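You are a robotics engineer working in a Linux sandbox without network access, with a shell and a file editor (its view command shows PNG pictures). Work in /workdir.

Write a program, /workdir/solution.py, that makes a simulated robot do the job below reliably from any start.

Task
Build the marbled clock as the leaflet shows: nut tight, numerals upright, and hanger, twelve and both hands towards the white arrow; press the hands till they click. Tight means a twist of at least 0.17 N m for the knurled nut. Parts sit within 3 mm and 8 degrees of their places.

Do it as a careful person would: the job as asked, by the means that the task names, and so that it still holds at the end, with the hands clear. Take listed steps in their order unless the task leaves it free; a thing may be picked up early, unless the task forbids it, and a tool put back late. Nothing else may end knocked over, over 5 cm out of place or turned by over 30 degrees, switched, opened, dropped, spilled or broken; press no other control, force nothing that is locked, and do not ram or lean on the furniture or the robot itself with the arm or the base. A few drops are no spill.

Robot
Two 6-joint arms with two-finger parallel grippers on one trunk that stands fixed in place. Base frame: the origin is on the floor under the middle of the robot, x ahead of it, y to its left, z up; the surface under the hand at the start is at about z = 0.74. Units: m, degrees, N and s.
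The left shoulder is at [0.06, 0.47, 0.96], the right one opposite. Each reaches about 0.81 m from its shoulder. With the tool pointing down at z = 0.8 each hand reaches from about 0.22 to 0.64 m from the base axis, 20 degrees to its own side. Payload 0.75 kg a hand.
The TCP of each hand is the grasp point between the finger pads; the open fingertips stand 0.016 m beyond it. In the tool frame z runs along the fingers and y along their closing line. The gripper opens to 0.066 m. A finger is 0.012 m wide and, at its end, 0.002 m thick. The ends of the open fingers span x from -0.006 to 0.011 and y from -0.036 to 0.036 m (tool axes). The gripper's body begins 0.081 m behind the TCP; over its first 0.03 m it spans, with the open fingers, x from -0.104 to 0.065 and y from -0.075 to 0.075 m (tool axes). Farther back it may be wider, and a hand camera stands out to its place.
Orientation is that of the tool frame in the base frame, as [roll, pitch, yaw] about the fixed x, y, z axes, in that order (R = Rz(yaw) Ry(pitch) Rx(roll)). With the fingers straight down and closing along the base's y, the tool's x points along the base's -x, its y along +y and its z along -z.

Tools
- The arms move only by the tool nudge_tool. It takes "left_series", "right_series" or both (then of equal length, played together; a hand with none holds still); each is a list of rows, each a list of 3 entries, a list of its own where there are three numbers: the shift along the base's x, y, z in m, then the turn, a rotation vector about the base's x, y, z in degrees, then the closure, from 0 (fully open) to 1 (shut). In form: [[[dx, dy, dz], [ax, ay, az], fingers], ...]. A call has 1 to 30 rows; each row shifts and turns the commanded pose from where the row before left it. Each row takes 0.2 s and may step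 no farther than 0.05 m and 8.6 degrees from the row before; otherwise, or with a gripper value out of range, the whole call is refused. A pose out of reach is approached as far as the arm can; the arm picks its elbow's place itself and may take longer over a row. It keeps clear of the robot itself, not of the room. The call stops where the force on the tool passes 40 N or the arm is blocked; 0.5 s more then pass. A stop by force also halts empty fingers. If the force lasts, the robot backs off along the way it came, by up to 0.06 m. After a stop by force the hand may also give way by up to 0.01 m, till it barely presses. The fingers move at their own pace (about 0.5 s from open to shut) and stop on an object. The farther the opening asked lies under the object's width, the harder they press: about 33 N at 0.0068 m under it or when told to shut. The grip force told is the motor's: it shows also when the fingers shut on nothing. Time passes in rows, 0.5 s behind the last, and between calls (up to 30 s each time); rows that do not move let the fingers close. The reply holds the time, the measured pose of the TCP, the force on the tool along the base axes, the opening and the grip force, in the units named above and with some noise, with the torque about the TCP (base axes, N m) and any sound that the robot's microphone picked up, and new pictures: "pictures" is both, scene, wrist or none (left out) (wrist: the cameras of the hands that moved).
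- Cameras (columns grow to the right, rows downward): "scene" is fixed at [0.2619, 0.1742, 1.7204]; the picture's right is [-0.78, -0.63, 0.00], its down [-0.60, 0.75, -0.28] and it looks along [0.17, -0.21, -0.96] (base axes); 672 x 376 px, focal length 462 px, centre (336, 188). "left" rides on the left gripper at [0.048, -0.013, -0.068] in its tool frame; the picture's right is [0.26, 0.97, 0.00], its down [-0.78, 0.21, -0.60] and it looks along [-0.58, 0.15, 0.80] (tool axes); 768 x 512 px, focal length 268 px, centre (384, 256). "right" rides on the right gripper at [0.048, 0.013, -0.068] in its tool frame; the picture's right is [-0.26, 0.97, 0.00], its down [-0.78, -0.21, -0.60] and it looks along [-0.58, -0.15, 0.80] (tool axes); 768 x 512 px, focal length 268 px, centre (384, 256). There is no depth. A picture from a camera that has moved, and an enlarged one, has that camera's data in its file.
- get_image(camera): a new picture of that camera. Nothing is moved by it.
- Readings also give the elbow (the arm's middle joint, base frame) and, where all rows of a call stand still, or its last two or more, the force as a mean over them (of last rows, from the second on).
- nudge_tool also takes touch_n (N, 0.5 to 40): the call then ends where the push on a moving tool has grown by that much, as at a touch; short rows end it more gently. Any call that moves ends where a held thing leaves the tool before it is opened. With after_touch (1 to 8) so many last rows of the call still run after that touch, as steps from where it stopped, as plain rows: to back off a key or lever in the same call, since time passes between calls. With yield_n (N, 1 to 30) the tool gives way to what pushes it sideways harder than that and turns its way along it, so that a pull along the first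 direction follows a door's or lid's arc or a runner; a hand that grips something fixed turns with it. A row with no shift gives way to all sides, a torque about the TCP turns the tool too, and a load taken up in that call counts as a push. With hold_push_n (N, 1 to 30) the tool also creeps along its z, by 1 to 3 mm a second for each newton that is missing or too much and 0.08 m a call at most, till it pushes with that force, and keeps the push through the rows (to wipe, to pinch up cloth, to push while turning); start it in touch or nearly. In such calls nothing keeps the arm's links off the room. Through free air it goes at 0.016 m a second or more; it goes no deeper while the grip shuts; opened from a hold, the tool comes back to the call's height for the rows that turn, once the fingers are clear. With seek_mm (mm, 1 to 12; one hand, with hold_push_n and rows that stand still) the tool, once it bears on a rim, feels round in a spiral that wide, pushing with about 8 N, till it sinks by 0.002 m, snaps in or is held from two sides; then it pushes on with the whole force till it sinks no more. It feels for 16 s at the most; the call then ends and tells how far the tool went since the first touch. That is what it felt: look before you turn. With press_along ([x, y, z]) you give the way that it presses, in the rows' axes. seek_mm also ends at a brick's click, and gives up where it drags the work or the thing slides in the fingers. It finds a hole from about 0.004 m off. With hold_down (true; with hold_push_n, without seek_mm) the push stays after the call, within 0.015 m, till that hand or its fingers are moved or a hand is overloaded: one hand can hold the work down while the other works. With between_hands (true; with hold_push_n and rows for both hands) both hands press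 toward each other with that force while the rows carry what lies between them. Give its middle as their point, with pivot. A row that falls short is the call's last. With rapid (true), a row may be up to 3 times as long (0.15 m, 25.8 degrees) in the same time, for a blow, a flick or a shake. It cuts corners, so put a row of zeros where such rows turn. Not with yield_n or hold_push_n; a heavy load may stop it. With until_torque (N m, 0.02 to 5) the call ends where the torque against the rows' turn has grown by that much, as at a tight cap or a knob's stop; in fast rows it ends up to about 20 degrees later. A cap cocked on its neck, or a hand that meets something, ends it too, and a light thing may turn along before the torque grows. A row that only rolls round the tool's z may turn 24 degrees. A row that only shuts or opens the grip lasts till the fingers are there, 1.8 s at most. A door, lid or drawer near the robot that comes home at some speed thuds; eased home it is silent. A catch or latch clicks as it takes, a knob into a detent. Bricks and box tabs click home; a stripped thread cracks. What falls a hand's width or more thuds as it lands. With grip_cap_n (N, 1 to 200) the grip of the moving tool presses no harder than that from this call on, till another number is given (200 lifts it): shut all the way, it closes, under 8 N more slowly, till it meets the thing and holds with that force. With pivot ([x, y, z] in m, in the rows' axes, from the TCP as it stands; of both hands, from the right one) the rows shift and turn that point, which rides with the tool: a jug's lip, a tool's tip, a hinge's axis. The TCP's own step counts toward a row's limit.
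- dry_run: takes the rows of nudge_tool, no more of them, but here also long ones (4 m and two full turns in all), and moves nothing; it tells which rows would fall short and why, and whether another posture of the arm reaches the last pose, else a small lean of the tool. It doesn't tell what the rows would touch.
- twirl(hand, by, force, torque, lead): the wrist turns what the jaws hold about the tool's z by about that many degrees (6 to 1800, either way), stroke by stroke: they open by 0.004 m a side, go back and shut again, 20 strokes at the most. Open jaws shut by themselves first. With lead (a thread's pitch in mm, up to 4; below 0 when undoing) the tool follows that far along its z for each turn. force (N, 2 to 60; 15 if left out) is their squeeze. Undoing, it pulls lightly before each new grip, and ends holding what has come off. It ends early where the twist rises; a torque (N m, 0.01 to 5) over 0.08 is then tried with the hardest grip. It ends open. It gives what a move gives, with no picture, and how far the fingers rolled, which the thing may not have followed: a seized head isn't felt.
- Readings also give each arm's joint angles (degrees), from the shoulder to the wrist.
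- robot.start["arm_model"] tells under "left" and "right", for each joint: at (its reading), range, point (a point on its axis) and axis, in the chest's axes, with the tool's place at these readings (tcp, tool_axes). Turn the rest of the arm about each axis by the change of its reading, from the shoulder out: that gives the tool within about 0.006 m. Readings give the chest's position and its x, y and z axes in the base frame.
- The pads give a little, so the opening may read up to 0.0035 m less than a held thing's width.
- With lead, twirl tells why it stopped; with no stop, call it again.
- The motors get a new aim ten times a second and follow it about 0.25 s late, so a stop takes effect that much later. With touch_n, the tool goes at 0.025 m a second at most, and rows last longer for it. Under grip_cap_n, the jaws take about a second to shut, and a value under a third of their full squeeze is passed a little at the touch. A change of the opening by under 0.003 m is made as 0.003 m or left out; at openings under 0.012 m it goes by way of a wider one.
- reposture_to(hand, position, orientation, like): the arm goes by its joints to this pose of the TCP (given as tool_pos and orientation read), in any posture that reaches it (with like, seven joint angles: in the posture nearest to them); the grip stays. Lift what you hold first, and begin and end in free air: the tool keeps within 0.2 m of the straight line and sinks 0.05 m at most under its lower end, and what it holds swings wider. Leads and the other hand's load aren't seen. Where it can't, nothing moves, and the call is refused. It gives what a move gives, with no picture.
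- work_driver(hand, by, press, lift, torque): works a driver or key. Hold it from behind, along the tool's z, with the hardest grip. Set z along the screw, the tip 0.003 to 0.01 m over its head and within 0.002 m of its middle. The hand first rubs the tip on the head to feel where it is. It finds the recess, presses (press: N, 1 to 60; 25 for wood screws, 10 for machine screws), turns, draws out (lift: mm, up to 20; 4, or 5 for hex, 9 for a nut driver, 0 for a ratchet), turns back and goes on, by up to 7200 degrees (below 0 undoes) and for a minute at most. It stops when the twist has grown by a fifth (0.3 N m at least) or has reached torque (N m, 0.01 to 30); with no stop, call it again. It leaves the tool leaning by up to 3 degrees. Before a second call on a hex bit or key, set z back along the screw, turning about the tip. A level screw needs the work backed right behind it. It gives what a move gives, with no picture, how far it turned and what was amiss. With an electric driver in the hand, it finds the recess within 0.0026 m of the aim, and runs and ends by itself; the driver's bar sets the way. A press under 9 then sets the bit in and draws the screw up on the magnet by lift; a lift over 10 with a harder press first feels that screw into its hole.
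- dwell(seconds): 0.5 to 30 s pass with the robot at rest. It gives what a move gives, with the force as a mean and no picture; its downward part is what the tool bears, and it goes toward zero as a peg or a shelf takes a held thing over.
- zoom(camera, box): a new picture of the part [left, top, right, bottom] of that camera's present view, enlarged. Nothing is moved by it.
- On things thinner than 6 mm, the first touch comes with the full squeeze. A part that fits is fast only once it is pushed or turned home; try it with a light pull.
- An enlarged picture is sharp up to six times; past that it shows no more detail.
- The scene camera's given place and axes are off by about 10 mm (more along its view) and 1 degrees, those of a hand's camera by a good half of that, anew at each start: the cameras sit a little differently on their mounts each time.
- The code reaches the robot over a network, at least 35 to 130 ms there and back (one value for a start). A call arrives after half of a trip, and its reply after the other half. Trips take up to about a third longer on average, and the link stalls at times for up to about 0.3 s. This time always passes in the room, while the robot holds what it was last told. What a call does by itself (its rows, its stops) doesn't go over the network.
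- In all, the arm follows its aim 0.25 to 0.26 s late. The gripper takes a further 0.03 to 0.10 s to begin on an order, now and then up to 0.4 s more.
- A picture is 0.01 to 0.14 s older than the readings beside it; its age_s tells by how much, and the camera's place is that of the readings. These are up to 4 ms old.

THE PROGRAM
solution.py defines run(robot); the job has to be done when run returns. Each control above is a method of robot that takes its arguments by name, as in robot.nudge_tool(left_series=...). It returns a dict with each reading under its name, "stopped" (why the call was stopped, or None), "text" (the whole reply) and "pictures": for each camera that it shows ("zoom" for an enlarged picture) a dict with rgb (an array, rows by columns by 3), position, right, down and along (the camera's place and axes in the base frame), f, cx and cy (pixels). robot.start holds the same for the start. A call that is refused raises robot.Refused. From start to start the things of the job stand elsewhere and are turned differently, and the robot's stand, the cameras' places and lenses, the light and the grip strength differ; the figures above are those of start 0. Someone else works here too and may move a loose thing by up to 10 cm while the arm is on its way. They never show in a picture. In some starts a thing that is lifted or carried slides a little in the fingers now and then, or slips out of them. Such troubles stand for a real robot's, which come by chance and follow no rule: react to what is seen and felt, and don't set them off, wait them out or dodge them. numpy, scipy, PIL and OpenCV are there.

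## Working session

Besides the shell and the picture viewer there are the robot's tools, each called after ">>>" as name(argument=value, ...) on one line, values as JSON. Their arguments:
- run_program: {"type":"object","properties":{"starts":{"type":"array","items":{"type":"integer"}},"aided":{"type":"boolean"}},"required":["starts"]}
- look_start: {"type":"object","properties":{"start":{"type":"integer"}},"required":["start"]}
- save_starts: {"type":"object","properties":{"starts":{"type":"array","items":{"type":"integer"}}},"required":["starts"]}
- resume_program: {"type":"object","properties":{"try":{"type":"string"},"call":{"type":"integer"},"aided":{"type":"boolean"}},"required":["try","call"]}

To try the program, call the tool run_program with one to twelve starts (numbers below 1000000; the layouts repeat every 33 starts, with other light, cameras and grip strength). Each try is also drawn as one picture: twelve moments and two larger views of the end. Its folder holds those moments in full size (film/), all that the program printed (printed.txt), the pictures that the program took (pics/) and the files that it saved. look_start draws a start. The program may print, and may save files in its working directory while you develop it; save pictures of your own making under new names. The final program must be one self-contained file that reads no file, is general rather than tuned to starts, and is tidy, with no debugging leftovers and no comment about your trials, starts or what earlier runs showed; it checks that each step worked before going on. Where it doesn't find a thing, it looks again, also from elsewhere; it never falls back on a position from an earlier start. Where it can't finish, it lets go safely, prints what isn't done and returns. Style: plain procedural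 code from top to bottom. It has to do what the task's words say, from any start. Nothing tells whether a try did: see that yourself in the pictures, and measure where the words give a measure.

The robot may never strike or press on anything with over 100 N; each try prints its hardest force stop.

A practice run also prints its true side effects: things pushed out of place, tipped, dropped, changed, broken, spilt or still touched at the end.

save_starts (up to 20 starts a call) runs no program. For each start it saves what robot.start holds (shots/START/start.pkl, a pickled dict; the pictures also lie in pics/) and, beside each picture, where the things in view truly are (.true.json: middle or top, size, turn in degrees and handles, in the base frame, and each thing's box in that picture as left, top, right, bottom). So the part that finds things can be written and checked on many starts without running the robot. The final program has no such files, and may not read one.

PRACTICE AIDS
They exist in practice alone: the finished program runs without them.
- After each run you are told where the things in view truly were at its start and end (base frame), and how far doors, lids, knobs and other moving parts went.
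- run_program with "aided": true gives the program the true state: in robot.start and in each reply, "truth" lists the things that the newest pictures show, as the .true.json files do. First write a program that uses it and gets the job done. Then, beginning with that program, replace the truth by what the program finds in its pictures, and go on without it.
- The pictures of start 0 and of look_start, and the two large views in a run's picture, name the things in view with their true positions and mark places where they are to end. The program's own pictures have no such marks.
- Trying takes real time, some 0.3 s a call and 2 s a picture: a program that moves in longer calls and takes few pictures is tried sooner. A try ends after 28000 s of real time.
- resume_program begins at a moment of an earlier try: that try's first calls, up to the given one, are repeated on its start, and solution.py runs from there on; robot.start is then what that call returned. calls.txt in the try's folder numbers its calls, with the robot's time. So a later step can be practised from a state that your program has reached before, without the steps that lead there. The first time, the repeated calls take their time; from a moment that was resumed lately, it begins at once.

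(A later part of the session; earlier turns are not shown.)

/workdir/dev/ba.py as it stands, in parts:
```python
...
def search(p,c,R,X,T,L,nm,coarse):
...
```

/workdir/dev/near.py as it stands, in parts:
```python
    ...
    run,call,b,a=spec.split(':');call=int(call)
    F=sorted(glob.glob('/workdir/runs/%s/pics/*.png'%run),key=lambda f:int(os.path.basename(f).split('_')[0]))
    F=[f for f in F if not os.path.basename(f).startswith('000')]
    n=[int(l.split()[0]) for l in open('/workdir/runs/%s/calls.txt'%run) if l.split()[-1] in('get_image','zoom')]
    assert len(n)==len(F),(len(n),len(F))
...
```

View /workdir/pics/a.png

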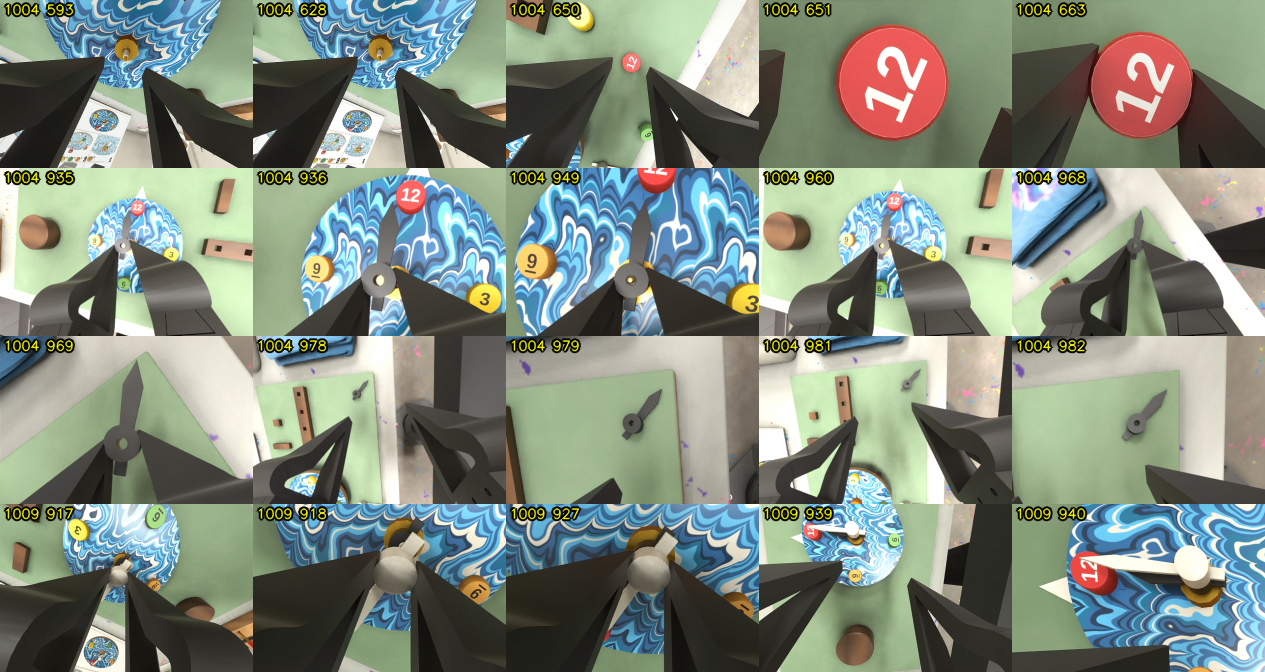

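>>> run_program(starts=[1012,1013,1014,1015,1016,1017,1018,1019,1020,1021,1022,1023], aided=false)

```text
start 1012: the program ran to its end; ended at 1397 s after 1024 calls; force stops 0; side effects: none; picture: runs/053_start1012/film.png
truly, at the start (base frame, m): clock hanger middle [0.505, -0.085, 0.761], turned -90.0 degrees; rubber washer middle [0.505, -0.15, 0.761], turned 90.0 degrees; marbled clock face middle [0.4, 0.255, 0.786], turned -65.0 degrees; numeral twelve peg middle [0.372, 0.159, 0.76], turned 151.0 degrees; numeral three peg middle [0.453, 0.16, 0.76], turned -128.0 degrees; numeral six peg middle [0.3, 0.069, 0.76], turned -132.0 degrees; numeral nine peg middle [0.282, -0.125, 0.76], turned 36.0 degrees; knurled nut middle [0.503, -0.238, 0.756], turned -89.0 degrees; hour hand middle [0.575, 0.076, 0.747], turned -109.0 degrees; minute hand middle [0.518, 0.066, 0.757], turned -163.0 degrees; clock movement middle [0.4, 0.05, 0.78], turned -90.0 degrees; green lesson board middle [0.4, 0.05, 0.761], turned -90.0 degrees; thick pin middle [0.365, 0.436, 0.774], turned 90.0 degrees; thick pin middle [0.324, 0.435, 0.774], turned 90.0 degrees; thin pin middle [0.286, 0.435, 0.774], turned 90.0 degrees; thin pin middle [0.366, 0.475, 0.774], turned 90.0 degrees
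truly, at the end (base frame, m): marbled clock face middle [0.4, 0.05, 0.778], turned -89.0 degrees; numeral twelve peg middle [0.462, 0.051, 0.783], turned -89.0 degrees; numeral three peg middle [0.4, -0.011, 0.783], turned -90.0 degrees; numeral six peg middle [0.338, 0.05, 0.783], turned -90.0 degrees; numeral nine peg middle [0.399, 0.112, 0.783], turned -91.0 degrees; knurled nut middle [0.4, 0.05, 0.786], turned -39.0 degrees; hour hand middle [0.412, 0.05, 0.797], turned -89.0 degrees; minute hand middle [0.421, 0.051, 0.808], turned -89.0 degrees; thin pin middle [0.405, 0.476, 0.774], turned 90.0 degrees; thin pin middle [0.366, 0.475, 0.774], turned 90.0 degrees; thick pin middle [0.365, 0.436, 0.774], turned 90.0 degrees; thick pin middle [0.324, 0.435, 0.774], turned 90.0 degrees; guide peg middle [0.324, 0.475, 0.765], turned 90.0 degrees; thick pin middle [0.285, 0.474, 0.774], turned 90.0 degrees; thin pin middle [0.286, 0.435, 0.774], turned 90.0 degrees; pin block middle [0.345, 0.455, 0.753], turned -90.0 degrees
The clock is built.

start 1013: the program ran to its end; ended at 1156 s after 898 calls; force stops 0; side effects: none; picture: runs/053_start1013/film.png
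truly, at the start (base frame, m): clock hanger middle [0.505, 0.015, 0.761], turned -90.0 degrees; rubber washer middle [0.505, -0.05, 0.761], turned 90.0 degrees; marbled clock face middle [0.4, 0.355, 0.786], turned -65.0 degrees; numeral twelve peg middle [0.337, -0.07, 0.76], turned 163.0 degrees; numeral three peg middle [0.534, 0.275, 0.76], turned 32.0 degrees; numeral six peg middle [0.267, -0.079, 0.76], turned -97.0 degrees; numeral nine peg middle [0.393, -0.096, 0.76], turned 0.0 degrees; knurled nut middle [0.441, 0.075, 0.756], turned -92.0 degrees; hour hand middle [0.538, 0.083, 0.756], turned 24.0 degrees; minute hand middle [0.511, 0.195, 0.757], turned -52.0 degrees; clock movement middle [0.4, 0.15, 0.78], turned -90.0 degrees; green lesson board middle [0.4, 0.15, 0.761], turned -90.0 degrees; thick pin middle [0.365, 0.536, 0.774], turned 90.0 degrees; thick pin middle [0.324, 0.535, 0.774], turned 90.0 degrees; thin pin middle [0.286, 0.535, 0.774], turned 90.0 degrees; thin pin middle [0.366, 0.575, 0.774], turned 90.0 degrees
truly, at the end (base frame, m): marbled clock face middle [0.4, 0.149, 0.778], turned -91.0 degrees; numeral twelve peg middle [0.462, 0.148, 0.783], turned -91.0 degrees; numeral three peg middle [0.399, 0.087, 0.783], turned -91.0 degrees; numeral six peg middle [0.338, 0.149, 0.783], turned -91.0 degrees; numeral nine peg middle [0.401, 0.21, 0.783], turned -92.0 degrees; knurled nut middle [0.4, 0.149, 0.786], turned 78.0 degrees; hour hand middle [0.412, 0.149, 0.797], turned -91.0 degrees; minute hand middle [0.421, 0.149, 0.808], turned -90.0 degrees; thick pin middle [0.365, 0.536, 0.774], turned 90.0 degrees; thick pin middle [0.324, 0.535, 0.774], turned 90.0 degrees; thick pin middle [0.285, 0.574, 0.774], turned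 90.0 degrees; pin block middle [0.345, 0.555, 0.753], turned -90.0 degrees; clamp knob middle [0.485, 0.555, 0.749], turned 90.0 degrees; folded paint shirt middle [0.38, -0.285, 0.771], turned -89.0 degrees; folded paint shirt middle [0.39, -0.281, 0.75], turned -91.0 degrees; comb bar middle [0.475, 0.83, 0.826], turned -90.0 degrees
The clock is built.

start 1014: the program ran to its end; ended at 1464 s after 1135 calls; force stops 0; side effects: none; picture: runs/053_start1014/film.png
truly, at the start (base frame, m): clock hanger middle [0.605, -0.135, 0.761], turned -90.0 degrees; rubber washer middle [0.605, -0.2, 0.761], turned 90.0 degrees; marbled clock face middle [0.5, 0.205, 0.786], turned -65.0 degrees; numeral twelve peg middle [0.439, -0.245, 0.76], turned -21.0 degrees; numeral three peg middle [0.395, -0.269, 0.76], turned 160.0 degrees; numeral six peg middle [0.656, -0.08, 0.76], turned 163.0 degrees; numeral nine peg middle [0.376, -0.078, 0.76], turned -36.0 degrees; knurled nut middle [0.547, -0.246, 0.756], turned -53.0 degrees; hour hand middle [0.407, 0.12, 0.756], turned -163.0 degrees; minute hand middle [0.38, 0.048, 0.757], turned -119.0 degrees; clock movement middle [0.5, 0.0, 0.78], turned -90.0 degrees; thin pin middle [0.386, 0.385, 0.774], turned 90.0 degrees; green lesson board middle [0.5, 0.0, 0.761], turned -90.0 degrees; thick pin middle [0.424, 0.385, 0.774], turned 90.0 degrees; thick pin middle [0.465, 0.386, 0.774], turned 90.0 degrees; thick pin middle [0.385, 0.424, 0.774], turned 90.0 degrees
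truly, at the end (base frame, m): marbled clock face middle [0.5, -0.002, 0.778], turned -91.0 degrees; numeral twelve peg middle [0.562, -0.003, 0.783], turned -91.0 degrees; numeral three peg middle [0.499, -0.064, 0.783], turned -92.0 degrees; numeral six peg middle [0.438, -0.001, 0.783], turned -91.0 degrees; numeral nine peg middle [0.501, 0.06, 0.783], turned -91.0 degrees; knurled nut middle [0.5, -0.001, 0.786], turned -31.0 degrees; hour hand middle [0.512, -0.001, 0.797], turned -89.0 degrees; minute hand middle [0.521, -0.001, 0.808], turned -91.0 degrees; thick pin middle [0.385, 0.424, 0.774], turned 90.0 degrees; thin pin middle [0.466, 0.425, 0.774], turned 90.0 degrees; thin pin middle [0.386, 0.385, 0.774], turned 90.0 degrees; guide peg middle [0.424, 0.425, 0.765], turned 90.0 degrees; thick pin middle [0.424, 0.385, 0.774], turned 90.0 degrees; thin pin middle [0.505, 0.426, 0.774], turned 90.0 degrees; thick pin middle [0.465, 0.386, 0.774], turned 90.0 degrees; folded paint shirt middle [0.48, -0.435, 0.771], turned -89.0 degrees
The clock is built.

start 1015: the program ran to its end; ended at 1434 s after 1023 calls; force stops 0; side effects: none; picture: runs/053_start1015/film.png
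truly, at the start (base frame, m): clock hanger middle [0.555, -0.085, 0.761], turned -90.0 degrees; rubber washer middle [0.555, -0.15, 0.761], turned 90.0 degrees; marbled clock face middle [0.45, 0.255, 0.786], turned -65.0 degrees; numeral twelve peg middle [0.411, -0.022, 0.76], turned 1.0 degrees; numeral three peg middle [0.291, 0.058, 0.76], turned 63.0 degrees; numeral six peg middle [0.542, 0.011, 0.76], turned -5.0 degrees; numeral nine peg middle [0.624, -0.253, 0.748], turned 75.0 degrees; knurled nut middle [0.438, -0.219, 0.756], turned 85.0 degrees; hour hand middle [0.347, -0.139, 0.756], turned -32.0 degrees; minute hand middle [0.318, -0.008, 0.757], turned 176.0 degrees; clock movement middle [0.45, 0.05, 0.78], turned -90.0 degrees; green lesson board middle [0.45, 0.05, 0.761], turned -90.0 degrees; thin pin middle [0.336, 0.435, 0.774], turned 90.0 degrees; thick pin middle [0.374, 0.435, 0.774], turned 90.0 degrees; folded paint shirt middle [0.43, -0.385, 0.771], turned -89.0 degrees; folded paint shirt middle [0.44, -0.381, 0.75], turned -91.0 degrees
truly, at the end (base frame, m): marbled clock face middle [0.45, 0.05, 0.778], turned -90.0 degrees; numeral twelve peg middle [0.512, 0.05, 0.783], turned -90.0 degrees; numeral three peg middle [0.45, -0.012, 0.783], turned -90.0 degrees; numeral six peg middle [0.388, 0.05, 0.783], turned -90.0 degrees; numeral nine peg middle [0.45, 0.112, 0.783], turned -90.0 degrees; knurled nut middle [0.45, 0.05, 0.786], turned 122.0 degrees; hour hand middle [0.462, 0.05, 0.797], turned -91.0 degrees; minute hand middle [0.471, 0.05, 0.808], turned -91.0 degrees; thin pin middle [0.416, 0.475, 0.774], turned 90.0 degrees; thin pin middle [0.455, 0.476, 0.774], turned 90.0 degrees; thick pin middle [0.335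, 0.474, 0.774], turned 90.0 degrees; thin pin middle [0.336, 0.435, 0.774], turned 90.0 degrees; thick pin middle [0.374, 0.435, 0.774], turned 90.0 degrees; thick pin middle [0.415, 0.436, 0.774], turned 90.0 degrees; guide peg middle [0.374, 0.475, 0.765], turned 90.0 degrees; pin block middle [0.395, 0.455, 0.753], turned -90.0 degrees
The clock is built.

start 1016: the program ran to its end; ended at 1334 s after 965 calls; force stops 0; side effects: none; picture: runs/053_start1016/film.png
truly, at the start (base frame, m): clock hanger middle [0.505, -0.035, 0.761], turned -90.0 degrees; rubber washer middle [0.505, -0.1, 0.761], turned 90.0 degrees; marbled clock face middle [0.4, 0.305, 0.786], turned -65.0 degrees; numeral twelve peg middle [0.368, -0.063, 0.76], turned 56.0 degrees; numeral three peg middle [0.32, -0.039, 0.76], turned -61.0 degrees; numeral six peg middle [0.481, 0.008, 0.76], turned -134.0 degrees; numeral nine peg middle [0.594, -0.053, 0.748], turned 41.0 degrees; knurled nut middle [0.356, -0.119, 0.756], turned 78.0 degrees; hour hand middle [0.307, 0.156, 0.756], turned 49.0 degrees; minute hand middle [0.276, 0.26, 0.757], turned -26.0 degrees; clock movement middle [0.4, 0.1, 0.78], turned -90.0 degrees; green lesson board middle [0.4, 0.1, 0.761], turned -90.0 degrees; folded paint shirt middle [0.38, -0.335, 0.771], turned -89.0 degrees; folded paint shirt middle [0.39, -0.331, 0.75], turned -91.0 degrees; leaflet middle [0.714, 0.043, 0.873], turned -89.0 degrees; thin pin middle [0.286, 0.485, 0.774], turned 90.0 degrees
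truly, at the end (base frame, m): marbled clock face middle [0.402, 0.1, 0.778], turned -89.0 degrees; numeral twelve peg middle [0.464, 0.101, 0.783], turned -90.0 degrees; numeral three peg middle [0.403, 0.038, 0.783], turned -89.0 degrees; numeral six peg middle [0.34, 0.099, 0.783], turned -89.0 degrees; numeral nine peg middle [0.4, 0.162, 0.783], turned -89.0 degrees; knurled nut middle [0.401, 0.1, 0.786], turned 24.0 degrees; hour hand middle [0.413, 0.1, 0.797], turned -89.0 degrees; minute hand middle [0.422, 0.1, 0.808], turned -91.0 degrees; thick pin middle [0.365, 0.486, 0.774], turned 90.0 degrees; thick pin middle [0.324, 0.485, 0.774], turned 90.0 degrees; thin pin middle [0.286, 0.485, 0.774], turned 90.0 degrees; pin block middle [0.345, 0.505, 0.753], turned -90.0 degrees; clamp knob middle [0.485, 0.505, 0.749], turned 90.0 degrees; folded paint shirt middle [0.38, -0.335, 0.771], turned -89.0 degrees; folded paint shirt middle [0.39, -0.331, 0.75], turned -91.0 degrees; comb bar middle [0.475, 0.78, 0.826], turned -90.0 degrees
The clock is built.

start 1017: the program ran to its end; ended at 1296 s after 1005 calls; force stops 0; side effects: none; picture: runs/053_start1017/film.png
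truly, at the start (base frame, m): clock hanger middle [0.605, -0.035, 0.761], turned -90.0 degrees; rubber washer middle [0.605, -0.1, 0.761], turned 90.0 degrees; marbled clock face middle [0.5, 0.305, 0.786], turned -65.0 degrees; numeral twelve peg middle [0.444, 0.112, 0.76], turned -150.0 degrees; numeral three peg middle [0.431, 0.159, 0.76], turned -24.0 degrees; numeral six peg middle [0.553, -0.124, 0.76], turned -129.0 degrees; numeral nine peg middle [0.403, -0.14, 0.76], turned 44.0 degrees; knurled nut middle [0.448, -0.121, 0.756], turned 36.0 degrees; hour hand middle [0.369, 0.102, 0.756], turned 149.0 degrees; minute hand middle [0.471, 0.021, 0.757], turned 119.0 degrees; thin pin middle [0.386, 0.485, 0.774], turned 90.0 degrees; thick pin middle [0.424, 0.485, 0.774], turned 90.0 degrees; thick pin middle [0.465, 0.486, 0.774], turned 90.0 degrees; clock movement middle [0.5, 0.1, 0.78], turned -90.0 degrees; green lesson board middle [0.5, 0.1, 0.761], turned -90.0 degrees; thick pin middle [0.385, 0.524, 0.774], turned 90.0 degrees
truly, at the end (base frame, m): marbled clock face middle [0.5, 0.099, 0.778], turned -89.0 degrees; numeral twelve peg middle [0.562, 0.101, 0.783], turned -89.0 degrees; numeral three peg middle [0.501, 0.038, 0.783], turned -89.0 degrees; numeral six peg middle [0.439, 0.098, 0.783], turned -89.0 degrees; numeral nine peg middle [0.499, 0.161, 0.783], turned -89.0 degrees; knurled nut middle [0.5, 0.1, 0.786], turned 52.0 degrees; hour hand middle [0.512, 0.1, 0.797], turned -88.0 degrees; minute hand middle [0.521, 0.1, 0.808], turned -89.0 degrees; thin pin middle [0.386, 0.485, 0.774], turned 90.0 degrees; thick pin middle [0.385, 0.524, 0.774], turned 90.0 degrees; thick pin middle [0.424, 0.485, 0.774], turned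 90.0 degrees; thin pin middle [0.466, 0.525, 0.774], turned 90.0 degrees; thick pin middle [0.465, 0.486, 0.774], turned 90.0 degrees; guide peg middle [0.424, 0.525, 0.765], turned 90.0 degrees; thin pin middle [0.505, 0.526, 0.774], turned 90.0 degrees; pin block middle [0.445, 0.505, 0.753], turned -90.0 degrees
The clock is built.

start 1018: the program ran to its end; ended at 1242 s after 917 calls; force stops 0; side effects: none; picture: runs/053_start1018/film.png
truly, at the start (base frame, m): clock hanger middle [0.555, -0.085, 0.761], turned -90.0 degrees; rubber washer middle [0.555, -0.15, 0.761], turned 90.0 degrees; marbled clock face middle [0.45, 0.255, 0.786], turned -65.0 degrees; numeral twelve peg middle [0.515, -0.048, 0.76], turned 9.0 degrees; numeral three peg middle [0.422, -0.184, 0.76], turned 98.0 degrees; numeral six peg middle [0.294, -0.173, 0.76], turned -65.0 degrees; numeral nine peg middle [0.351, 0.016, 0.76], turned -169.0 degrees; knurled nut middle [0.609, -0.144, 0.756], turned 81.0 degrees; hour hand middle [0.422, -0.115, 0.756], turned 63.0 degrees; minute hand middle [0.303, 0.049, 0.757], turned -23.0 degrees; clock movement middle [0.45, 0.05, 0.78], turned -90.0 degrees; green lesson board middle [0.45, 0.05, 0.761], turned -90.0 degrees; thin pin middle [0.336, 0.435, 0.774], turned 90.0 degrees; thick pin middle [0.374, 0.435, 0.774], turned 90.0 degrees; thick pin middle [0.415, 0.436, 0.774], turned 90.0 degrees; thick pin middle [0.335, 0.474, 0.774], turned 90.0 degrees
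truly, at the end (base frame, m): marbled clock face middle [0.451, 0.048, 0.778], turned -90.0 degrees; numeral twelve peg middle [0.512, 0.048, 0.783], turned -90.0 degrees; numeral three peg middle [0.45, -0.014, 0.783], turned -90.0 degrees; numeral six peg middle [0.389, 0.048, 0.783], turned -92.0 degrees; numeral nine peg middle [0.451, 0.11, 0.783], turned -90.0 degrees; knurled nut middle [0.45, 0.048, 0.786], turned 102.0 degrees; hour hand middle [0.462, 0.048, 0.797], turned -91.0 degrees; minute hand middle [0.471, 0.048, 0.808], turned -91.0 degrees; thin pin middle [0.455, 0.476, 0.774], turned 90.0 degrees; thin pin middle [0.336, 0.435, 0.774], turned 90.0 degrees; thick pin middle [0.374, 0.435, 0.774], turned 90.0 degrees; thick pin middle [0.415, 0.436, 0.774], turned 90.0 degrees; guide peg middle [0.374, 0.475, 0.765], turned 90.0 degrees; pin block middle [0.395, 0.455, 0.753], turned -90.0 degrees; folded paint shirt middle [0.43, -0.385, 0.771], turned -89.0 degrees; folded paint shirt middle [0.44, -0.381, 0.75], turned -91.0 degrees
The clock is built.

start 1019: the program ran to its end; ended at 1528 s after 1090 calls; force stops 0; side effects: none; picture: runs/053_start1019/film.png
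truly, at the start (base frame, m): clock hanger middle [0.505, -0.135, 0.761], turned -90.0 degrees; rubber washer middle [0.505, -0.2, 0.761], turned 90.0 degrees; marbled clock face middle [0.4, 0.205, 0.786], turned -65.0 degrees; numeral twelve peg middle [0.592, -0.266, 0.748], turned -176.0 degrees; numeral three peg middle [0.609, -0.063, 0.748], turned -111.0 degrees; numeral six peg middle [0.365, -0.062, 0.76], turned 175.0 degrees; numeral nine peg middle [0.448, -0.067, 0.76], turned -27.0 degrees; knurled nut middle [0.315, -0.078, 0.756], turned -135.0 degrees; hour hand middle [0.374, -0.207, 0.756], turned -44.0 degrees; minute hand middle [0.455, 0.093, 0.757], turned 7.0 degrees; clock movement middle [0.4, 0.0, 0.78], turned -90.0 degrees; green lesson board middle [0.4, 0.0, 0.761], turned -90.0 degrees; folded paint shirt middle [0.38, -0.435, 0.771], turned -89.0 degrees; folded paint shirt middle [0.39, -0.43, 0.75], turned -91.0 degrees; thick pin middle [0.324, 0.386, 0.774], turned 90.0 degrees; thin pin middle [0.286, 0.385, 0.774], turned 90.0 degrees
truly, at the end (base frame, m): marbled clock face middle [0.4, -0.002, 0.778], turned -95.0 degrees; numeral twelve peg middle [0.461, -0.007, 0.783], turned -95.0 degrees; numeral three peg middle [0.395, -0.063, 0.783], turned -95.0 degrees; numeral six peg middle [0.338, 0.004, 0.783], turned -95.0 degrees; numeral nine peg middle [0.405, 0.06, 0.783], turned -95.0 degrees; knurled nut middle [0.4, -0.001, 0.786], turned 132.0 degrees; hour hand middle [0.412, -0.002, 0.797], turned -92.0 degrees; minute hand middle [0.421, -0.002, 0.808], turned -92.0 degrees; thin pin middle [0.405, 0.426, 0.774], turned 90.0 degrees; folded paint shirt middle [0.38, -0.435, 0.771], turned -89.0 degrees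; thick pin middle [0.365, 0.386, 0.774], turned 90.0 degrees; thick pin middle [0.285, 0.424, 0.774], turned 90.0 degrees; thick pin middle [0.324, 0.386, 0.774], turned 90.0 degrees; thin pin middle [0.286, 0.385, 0.774], turned 90.0 degrees; folded paint shirt middle [0.39, -0.43, 0.75], turned -91.0 degrees; pin block middle [0.345, 0.405, 0.753], turned -90.0 degrees
The clock is built.

start 1020: the program ran to its end; ended at 1448 s after 1098 calls; force stops 0; side effects: none; picture: runs/053_start1020/film.png
truly, at the start (base frame, m): clock hanger middle [0.505, -0.135, 0.761], turned -90.0 degrees; rubber washer middle [0.505, -0.2, 0.761], turned 90.0 degrees; marbled clock face middle [0.4, 0.205, 0.786], turned -65.0 degrees; numeral twelve peg middle [0.466, 0.056, 0.76], turned 126.0 degrees; numeral three peg middle [0.33, 0.017, 0.76], turned -85.0 degrees; numeral six peg middle [0.46, -0.232, 0.76], turned -34.0 degrees; numeral nine peg middle [0.312, -0.063, 0.76], turned -82.0 degrees; knurled nut middle [0.421, -0.1, 0.756], turned 52.0 degrees; hour hand middle [0.368, -0.131, 0.756], turned -174.0 degrees; minute hand middle [0.296, 0.115, 0.757], turned 123.0 degrees; clock movement middle [0.4, 0.0, 0.78], turned -90.0 degrees; green lesson board middle [0.4, 0.0, 0.761], turned -90.0 degrees; folded paint shirt middle [0.38, -0.435, 0.771], turned -89.0 degrees; thin pin middle [0.286, 0.385, 0.774], turned 90.0 degrees; thick pin middle [0.324, 0.385, 0.774], turned 90.0 degrees; thick pin middle [0.365, 0.386, 0.774], turned 90.0 degrees
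truly, at the end (base frame, m): marbled clock face middle [0.401, 0.001, 0.778], turned -91.0 degrees; numeral twelve peg middle [0.463, 0.0, 0.783], turned -91.0 degrees; numeral three peg middle [0.399, -0.061, 0.783], turned -91.0 degrees; numeral six peg middle [0.339, 0.003, 0.783], turned -92.0 degrees; numeral nine peg middle [0.403, 0.063, 0.783], turned -92.0 degrees; knurled nut middle [0.401, 0.001, 0.786], turned -157.0 degrees; hour hand middle [0.413, 0.0, 0.797], turned -93.0 degrees; minute hand middle [0.421, 0.001, 0.809], turned -90.0 degrees; thin pin middle [0.405, 0.426, 0.774], turned 90.0 degrees; thin pin middle [0.366, 0.425, 0.774], turned 90.0 degrees; thick pin middle [0.365, 0.386, 0.774], turned 90.0 degrees; folded paint shirt middle [0.38, -0.435, 0.771], turned -89.0 degrees; guide peg middle [0.324, 0.425, 0.765], turned 90.0 degrees; thick pin middle [0.285, 0.424, 0.774], turned 90.0 degrees; thick pin middle [0.324, 0.385, 0.774], turned 90.0 degrees; thin pin middle [0.286, 0.385, 0.774], turned 90.0 degrees
The clock is built.

start 1021: the program ran to its end; ended at 1307 s after 953 calls; force stops 1, the hardest at 40 N; side effects: none; picture: runs/053_start1021/film.png
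truly, at the start (base frame, m): clock hanger middle [0.505, -0.135, 0.761], turned -90.0 degrees; rubber washer middle [0.505, -0.2, 0.761], turned 90.0 degrees; marbled clock face middle [0.4, 0.205, 0.786], turned -65.0 degrees; numeral twelve peg middle [0.552, -0.187, 0.76], turned -27.0 degrees; numeral three peg middle [0.279, -0.083, 0.76], turned -54.0 degrees; numeral six peg middle [0.551, -0.041, 0.76], turned 46.0 degrees; numeral nine peg middle [0.349, 0.108, 0.76], turned -134.0 degrees; knurled nut middle [0.572, -0.122, 0.752], turned -98.0 degrees; hour hand middle [0.503, 0.07, 0.756], turned -78.0 degrees; minute hand middle [0.301, -0.022, 0.757], turned 75.0 degrees; thick pin middle [0.365, 0.386, 0.774], turned 90.0 degrees; thick pin middle [0.324, 0.386, 0.774], turned 90.0 degrees; thin pin middle [0.286, 0.385, 0.774], turned 90.0 degrees; thin pin middle [0.366, 0.425, 0.774], turned 90.0 degrees; thin pin middle [0.405, 0.426, 0.774], turned 90.0 degrees; thick pin middle [0.285, 0.424, 0.774], turned 90.0 degrees
truly, at the end (base frame, m): marbled clock face middle [0.4, 0.001, 0.778], turned -90.0 degrees; numeral twelve peg middle [0.462, 0.001, 0.783], turned -90.0 degrees; numeral three peg middle [0.401, -0.061, 0.783], turned -90.0 degrees; numeral six peg middle [0.339, 0.0, 0.783], turned -90.0 degrees; numeral nine peg middle [0.4, 0.062, 0.783], turned -90.0 degrees; knurled nut middle [0.4, 0.0, 0.786], turned -33.0 degrees; hour hand middle [0.412, 0.0, 0.797], turned -90.0 degrees; minute hand middle [0.421, 0.0, 0.808], turned -89.0 degrees; thin pin middle [0.405, 0.426, 0.774], turned 90.0 degrees; thin pin middle [0.366, 0.425, 0.774], turned 90.0 degrees; folded paint shirt middle [0.38, -0.435, 0.771], turned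 -89.0 degrees; thick pin middle [0.365, 0.386, 0.774], turned 90.0 degrees; guide peg middle [0.324, 0.425, 0.765], turned 90.0 degrees; thick pin middle [0.285, 0.424, 0.774], turned 90.0 degrees; thick pin middle [0.324, 0.386, 0.774], turned 90.0 degrees; thin pin middle [0.286, 0.385, 0.774], turned 90.0 degrees
The clock is built.

start 1022: the program ran to its end; ended at 1460 s after 1075 calls; force stops 0; side effects: none; picture: runs/053_start1022/film.png
truly, at the start (base frame, m): clock hanger middle [0.605, -0.135, 0.761], turned -90.0 degrees; rubber washer middle [0.605, -0.2, 0.761], turned 90.0 degrees; marbled clock face middle [0.5, 0.205, 0.786], turned -65.0 degrees; numeral twelve peg middle [0.447, -0.082, 0.76], turned 137.0 degrees; numeral three peg middle [0.391, 0.03, 0.76], turned 97.0 degrees; numeral six peg middle [0.599, -0.278, 0.76], turned -37.0 degrees; numeral nine peg middle [0.384, 0.14, 0.76], turned 76.0 degrees; knurled nut middle [0.383, -0.016, 0.756], turned 35.0 degrees; hour hand middle [0.435, -0.26, 0.756], turned 55.0 degrees; minute hand middle [0.601, -0.07, 0.757], turned -102.0 degrees; clock movement middle [0.5, 0.0, 0.78], turned -90.0 degrees; green lesson board middle [0.5, 0.0, 0.761], turned -90.0 degrees; thin pin middle [0.386, 0.385, 0.774], turned 90.0 degrees; thick pin middle [0.424, 0.385, 0.774], turned 90.0 degrees; thick pin middle [0.465, 0.386, 0.774], turned 90.0 degrees; thick pin middle [0.385, 0.424, 0.774], turned 90.0 degrees
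truly, at the end (base frame, m): marbled clock face middle [0.499, 0.0, 0.778], turned -91.0 degrees; numeral twelve peg middle [0.561, 0.0, 0.783], turned -91.0 degrees; numeral three peg middle [0.498, -0.061, 0.783], turned -91.0 degrees; numeral six peg middle [0.437, 0.001, 0.783], turned -92.0 degrees; numeral nine peg middle [0.5, 0.062, 0.783], turned -90.0 degrees; knurled nut middle [0.499, 0.0, 0.786], turned -20.0 degrees; hour hand middle [0.511, 0.0, 0.797], turned -90.0 degrees; minute hand middle [0.52, -0.001, 0.808], turned -92.0 degrees; thick pin middle [0.385, 0.424, 0.774], turned 90.0 degrees; thin pin middle [0.466, 0.425, 0.774], turned 90.0 degrees; thin pin middle [0.386, 0.385, 0.774], turned 90.0 degrees; thick pin middle [0.424, 0.385, 0.774], turned 90.0 degrees; thin pin middle [0.505, 0.426, 0.774], turned 90.0 degrees; thick pin middle [0.465, 0.386, 0.774], turned 90.0 degrees; folded paint shirt middle [0.48, -0.435, 0.771], turned -89.0 degrees; pin block middle [0.445, 0.405, 0.753], turned -90.0 degrees
The clock is built.

start 1023: the program ran to its end; ended at 1868 s after 1264 calls; force stops 0; side effects: none; picture: runs/053_start1023/film.png
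truly, at the start (base frame, m): clock hanger middle [0.555, -0.185, 0.761], turned -90.0 degrees; rubber washer middle [0.555, -0.25, 0.761], turned 90.0 degrees; marbled clock face middle [0.45, 0.155, 0.786], turned -65.0 degrees; numeral twelve peg middle [0.531, -0.129, 0.76], turned 15.0 degrees; numeral three peg middle [0.606, -0.08, 0.76], turned -137.0 degrees; numeral six peg middle [0.366, -0.193, 0.76], turned 20.0 degrees; numeral nine peg middle [0.356, -0.129, 0.76], turned 64.0 degrees; knurled nut middle [0.454, -0.15, 0.756], turned -58.0 degrees; hour hand middle [0.307, -0.202, 0.756], turned -98.0 degrees; minute hand middle [0.543, -0.045, 0.757], turned 10.0 degrees; clock movement middle [0.45, -0.05, 0.78], turned -90.0 degrees; thin pin middle [0.336, 0.335, 0.774], turned 90.0 degrees; green lesson board middle [0.45, -0.05, 0.761], turned -90.0 degrees; thick pin middle [0.374, 0.335, 0.774], turned 90.0 degrees; thick pin middle [0.415, 0.336, 0.774], turned 90.0 degrees; thick pin middle [0.335, 0.374, 0.774], turned 90.0 degrees
truly, at the end (base frame, m): marbled clock face middle [0.45, -0.05, 0.778], turned -88.0 degrees; numeral twelve peg middle [0.512, -0.048, 0.783], turned -88.0 degrees; numeral three peg middle [0.452, -0.112, 0.783], turned -88.0 degrees; numeral six peg middle [0.388, -0.052, 0.783], turned -88.0 degrees; numeral nine peg middle [0.448, 0.012, 0.783], turned -88.0 degrees; knurled nut middle [0.45, -0.05, 0.786], turned -38.0 degrees; hour hand middle [0.462, -0.05, 0.797], turned -89.0 degrees; minute hand middle [0.471, -0.05, 0.808], turned -89.0 degrees; folded paint shirt middle [0.43, -0.485, 0.771], turned -89.0 degrees; thin pin middle [0.455, 0.376, 0.774], turned 90.0 degrees; thick pin middle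 [0.335, 0.374, 0.774], turned 90.0 degrees; folded paint shirt middle [0.44, -0.481, 0.75], turned -91.0 degrees; guide peg middle [0.374, 0.375, 0.765], turned 90.0 degrees; thin pin middle [0.336, 0.335, 0.774], turned 90.0 degrees; thick pin middle [0.374, 0.335, 0.774], turned 90.0 degrees; thick pin middle [0.415, 0.336, 0.774], turned 90.0 degrees
The clock is built.
```

```bash
cd /workdir && cat > dev/sheet.py <<'EOF'
# sheet.py run first last ncols width [kind]   contact sheet of a final-build run by call number
import sys,glob,cv2,numpy as np,os
run,a,b,nc,w=sys.argv[1],*map(int,sys.argv[2:6]);kind=sys.argv[6] if len(sys.argv)>6 else ''
F=sorted(glob.glob('/workdir/runs/%s/pics/*.png'%run),key=lambda f:int(os.path.basename(f).split('_')[0]))
F=[f for f in F if not os.path.basename(f).startswith('000')]
C=[l.split() for l in open('/workdir/runs/%s/calls.txt'%run) if l.split()[-1] in('get_image','zoom')]
ims=[]
for f,c in zip(F,C):
    if a<=int(c[0])<=b and kind in c[-1]:
        im=cv2.resize(cv2.imread(f),(w,w*2//3),interpolation=cv2.INTER_AREA);t='%s %ds'%(c[0],float(c[1]))
        cv2.putText(im,t,(2,11),0,.38,(0,0,0),3,cv2.LINE_AA);cv2.putText(im,t,(2,11),0,.38,(0,255,255),1,cv2.LINE_AA);ims.append(im)
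print(len(ims));ims+=[0*ims[0]]*(-len(ims)%nc)
cv2.imwrite('/workdir/pics/'+(sys.argv[7] if len(sys.argv)>7 else 'a.png'),np.vstack([np.hstack(ims[i:i+nc]) for i in range(0,len(ims),nc)]))
EOF
python3 dev/sheet.py 053_start1019 330 760 8 170 get_image a.png; python3 dev/sheet.py 053_start1023 100 1264 13 105 zoom b.png
```

```text
25
120
```

View /workdir/pics/a.png

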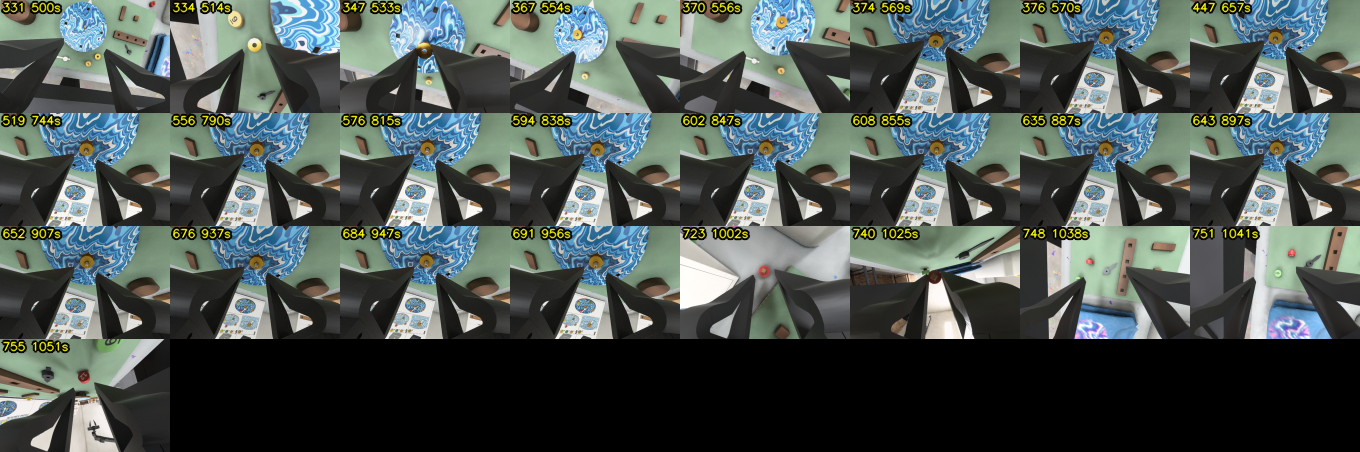

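View /workdir/pics/b.png

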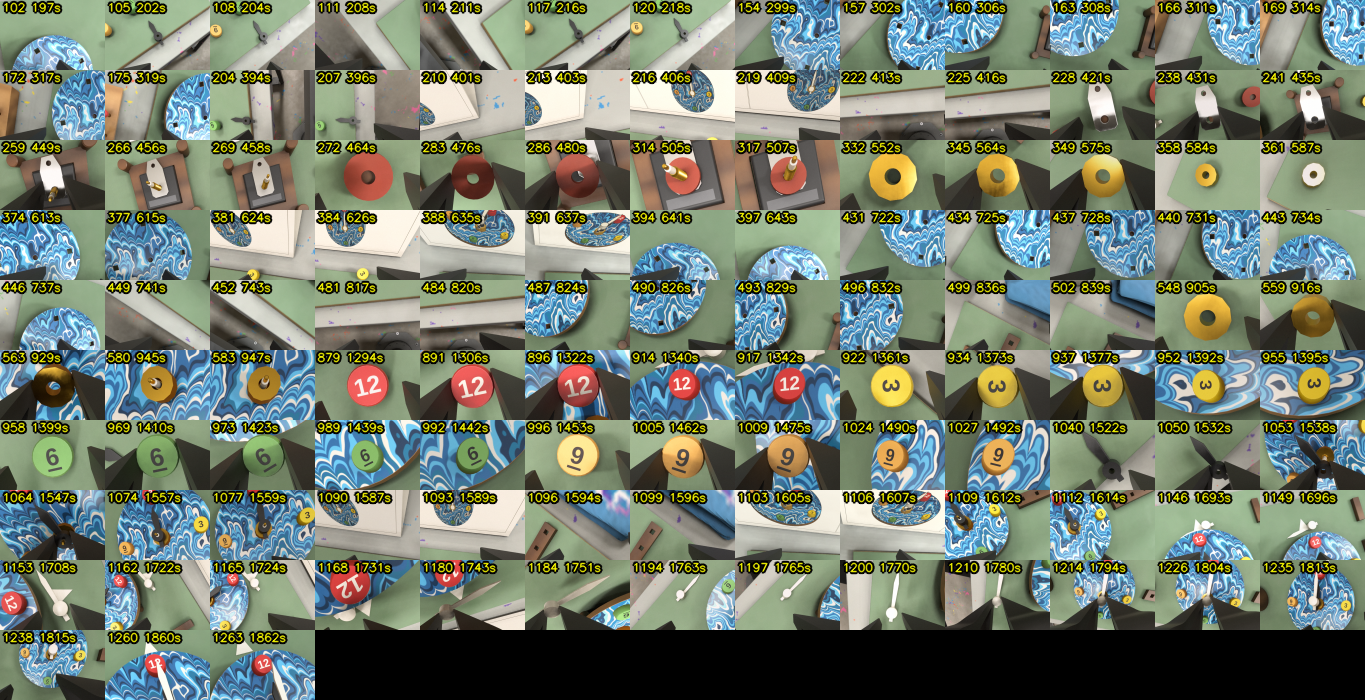

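```bash
cd /workdir && cat dev/yaws.py; for r in 043 044 045 046 048 049 050 051; do python3 dev/yaws.py $r; done 2>/dev/null | grep "nut m" | sed -E 's/ +han.*\| nut/ nut/' | awk '{print}' | python3 -c "
import sys,re,collections
H=collections.Counter();F=collections.Counter()
for l in sys.stdin:
    m=re.search(r'nut m *(-?\d+) h *(-?\d+) f *(-?\d+)',l)
    if not m: continue
    mv,h,f=map(int,m.groups());H[h]+=1;F[f]+=1
    if abs(h)>3 or abs(f)>3: print(l.strip())
print('hanger',sorted(H.items()));print('face',sorted(F.items()))"
echo; for d in runs/04[3-9]_* runs/05[01]_*; do t=$(grep -m1 "CHECKPOINT found" $d/notes.txt 2>/dev/null | awk '{print int($1)}'); [ -n "$t" ] && [ $t -gt 230 ] && echo "$d $t: $(sed '/CHECKPOINT found/q' $d/notes.txt | grep ' try ' | awk '{printf "%s ",$3}')"; done
```

```text
import glob,re,sys
for d in sorted([d for r in sys.argv[1:] for d in glob.glob('/workdir/runs/%s_*'%r)],key=lambda d:int(d.split('start')[1])):
    out=[]
    for l in open(d+'/notes.txt'):
        w=l.split()
        if len(w)>2 and w[1]=='STEP' and w[2] in ('hanger','washer','face','nut','minute'):
            y=dict(re.findall(r"\('(movement|hanger|face)', array\([^)]*\), ([-\d.]+)", l.replace('np.float64(','')))
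            out.append('%s m%3d h%3d f%3d'%(w[2][:3],*[float(y.get(k,99)) for k in ('movement','hanger','face')]))
    print('%-14s'%d.split('/')[-1],' | '.join(out))
043_start0 nut m -1 h-179 f -1 | min m  0 h-178 f  0
043_start31 nut m -1 h -4 f -3 | min m  0 h -2 f -2
044_start21 nut m -1 h  5 f  0 | min m  0 h  6 f  1
044_start24 nut m -1 h -7 f  0 | min m  0 h -6 f  1
046_start109 nut m  0 h  4 f  1 | min m  0 h  4 f  1
048_start3     nut m 99 h 99 f 99
048_start15    nut m 99 h 99 f 99
048_start19    nut m 99 h 99 f 99
048_start23    nut m 99 h 99 f 99
049_start205 nut m -1 h -5 f  1 | min m -3 h -7 f -1
049_start212 nut m -1 h  4 f-88 | min m  0 h  5 f-88
hanger [(-179, 1), (-7, 1), (-5, 1), (-4, 1), (-3, 5), (-2, 5), (-1, 20), (0, 18), (1, 14), (2, 13), (3, 2), (4, 2), (5, 1), (99, 4)]
face [(-88, 1), (-3, 3), (-2, 7), (-1, 12), (0, 21), (1, 26), (2, 14), (99, 4)]

runs/043_start0 308: face hanger washer twelve six three three nut minute minute minute minute hour minute minute 
runs/046_start107 289: face hanger washer twelve six three nine nut minute minute minute minute hour minute 
runs/050_start240 295: face hanger washer twelve six three three three minute hour three 
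runs/051_start338 295: face hanger washer twelve six three nine nut minute minute minute minute hour minute 
runs/051_start404 298: face hanger washer twelve six three nine nut minute minute minute minute hour minute 
```

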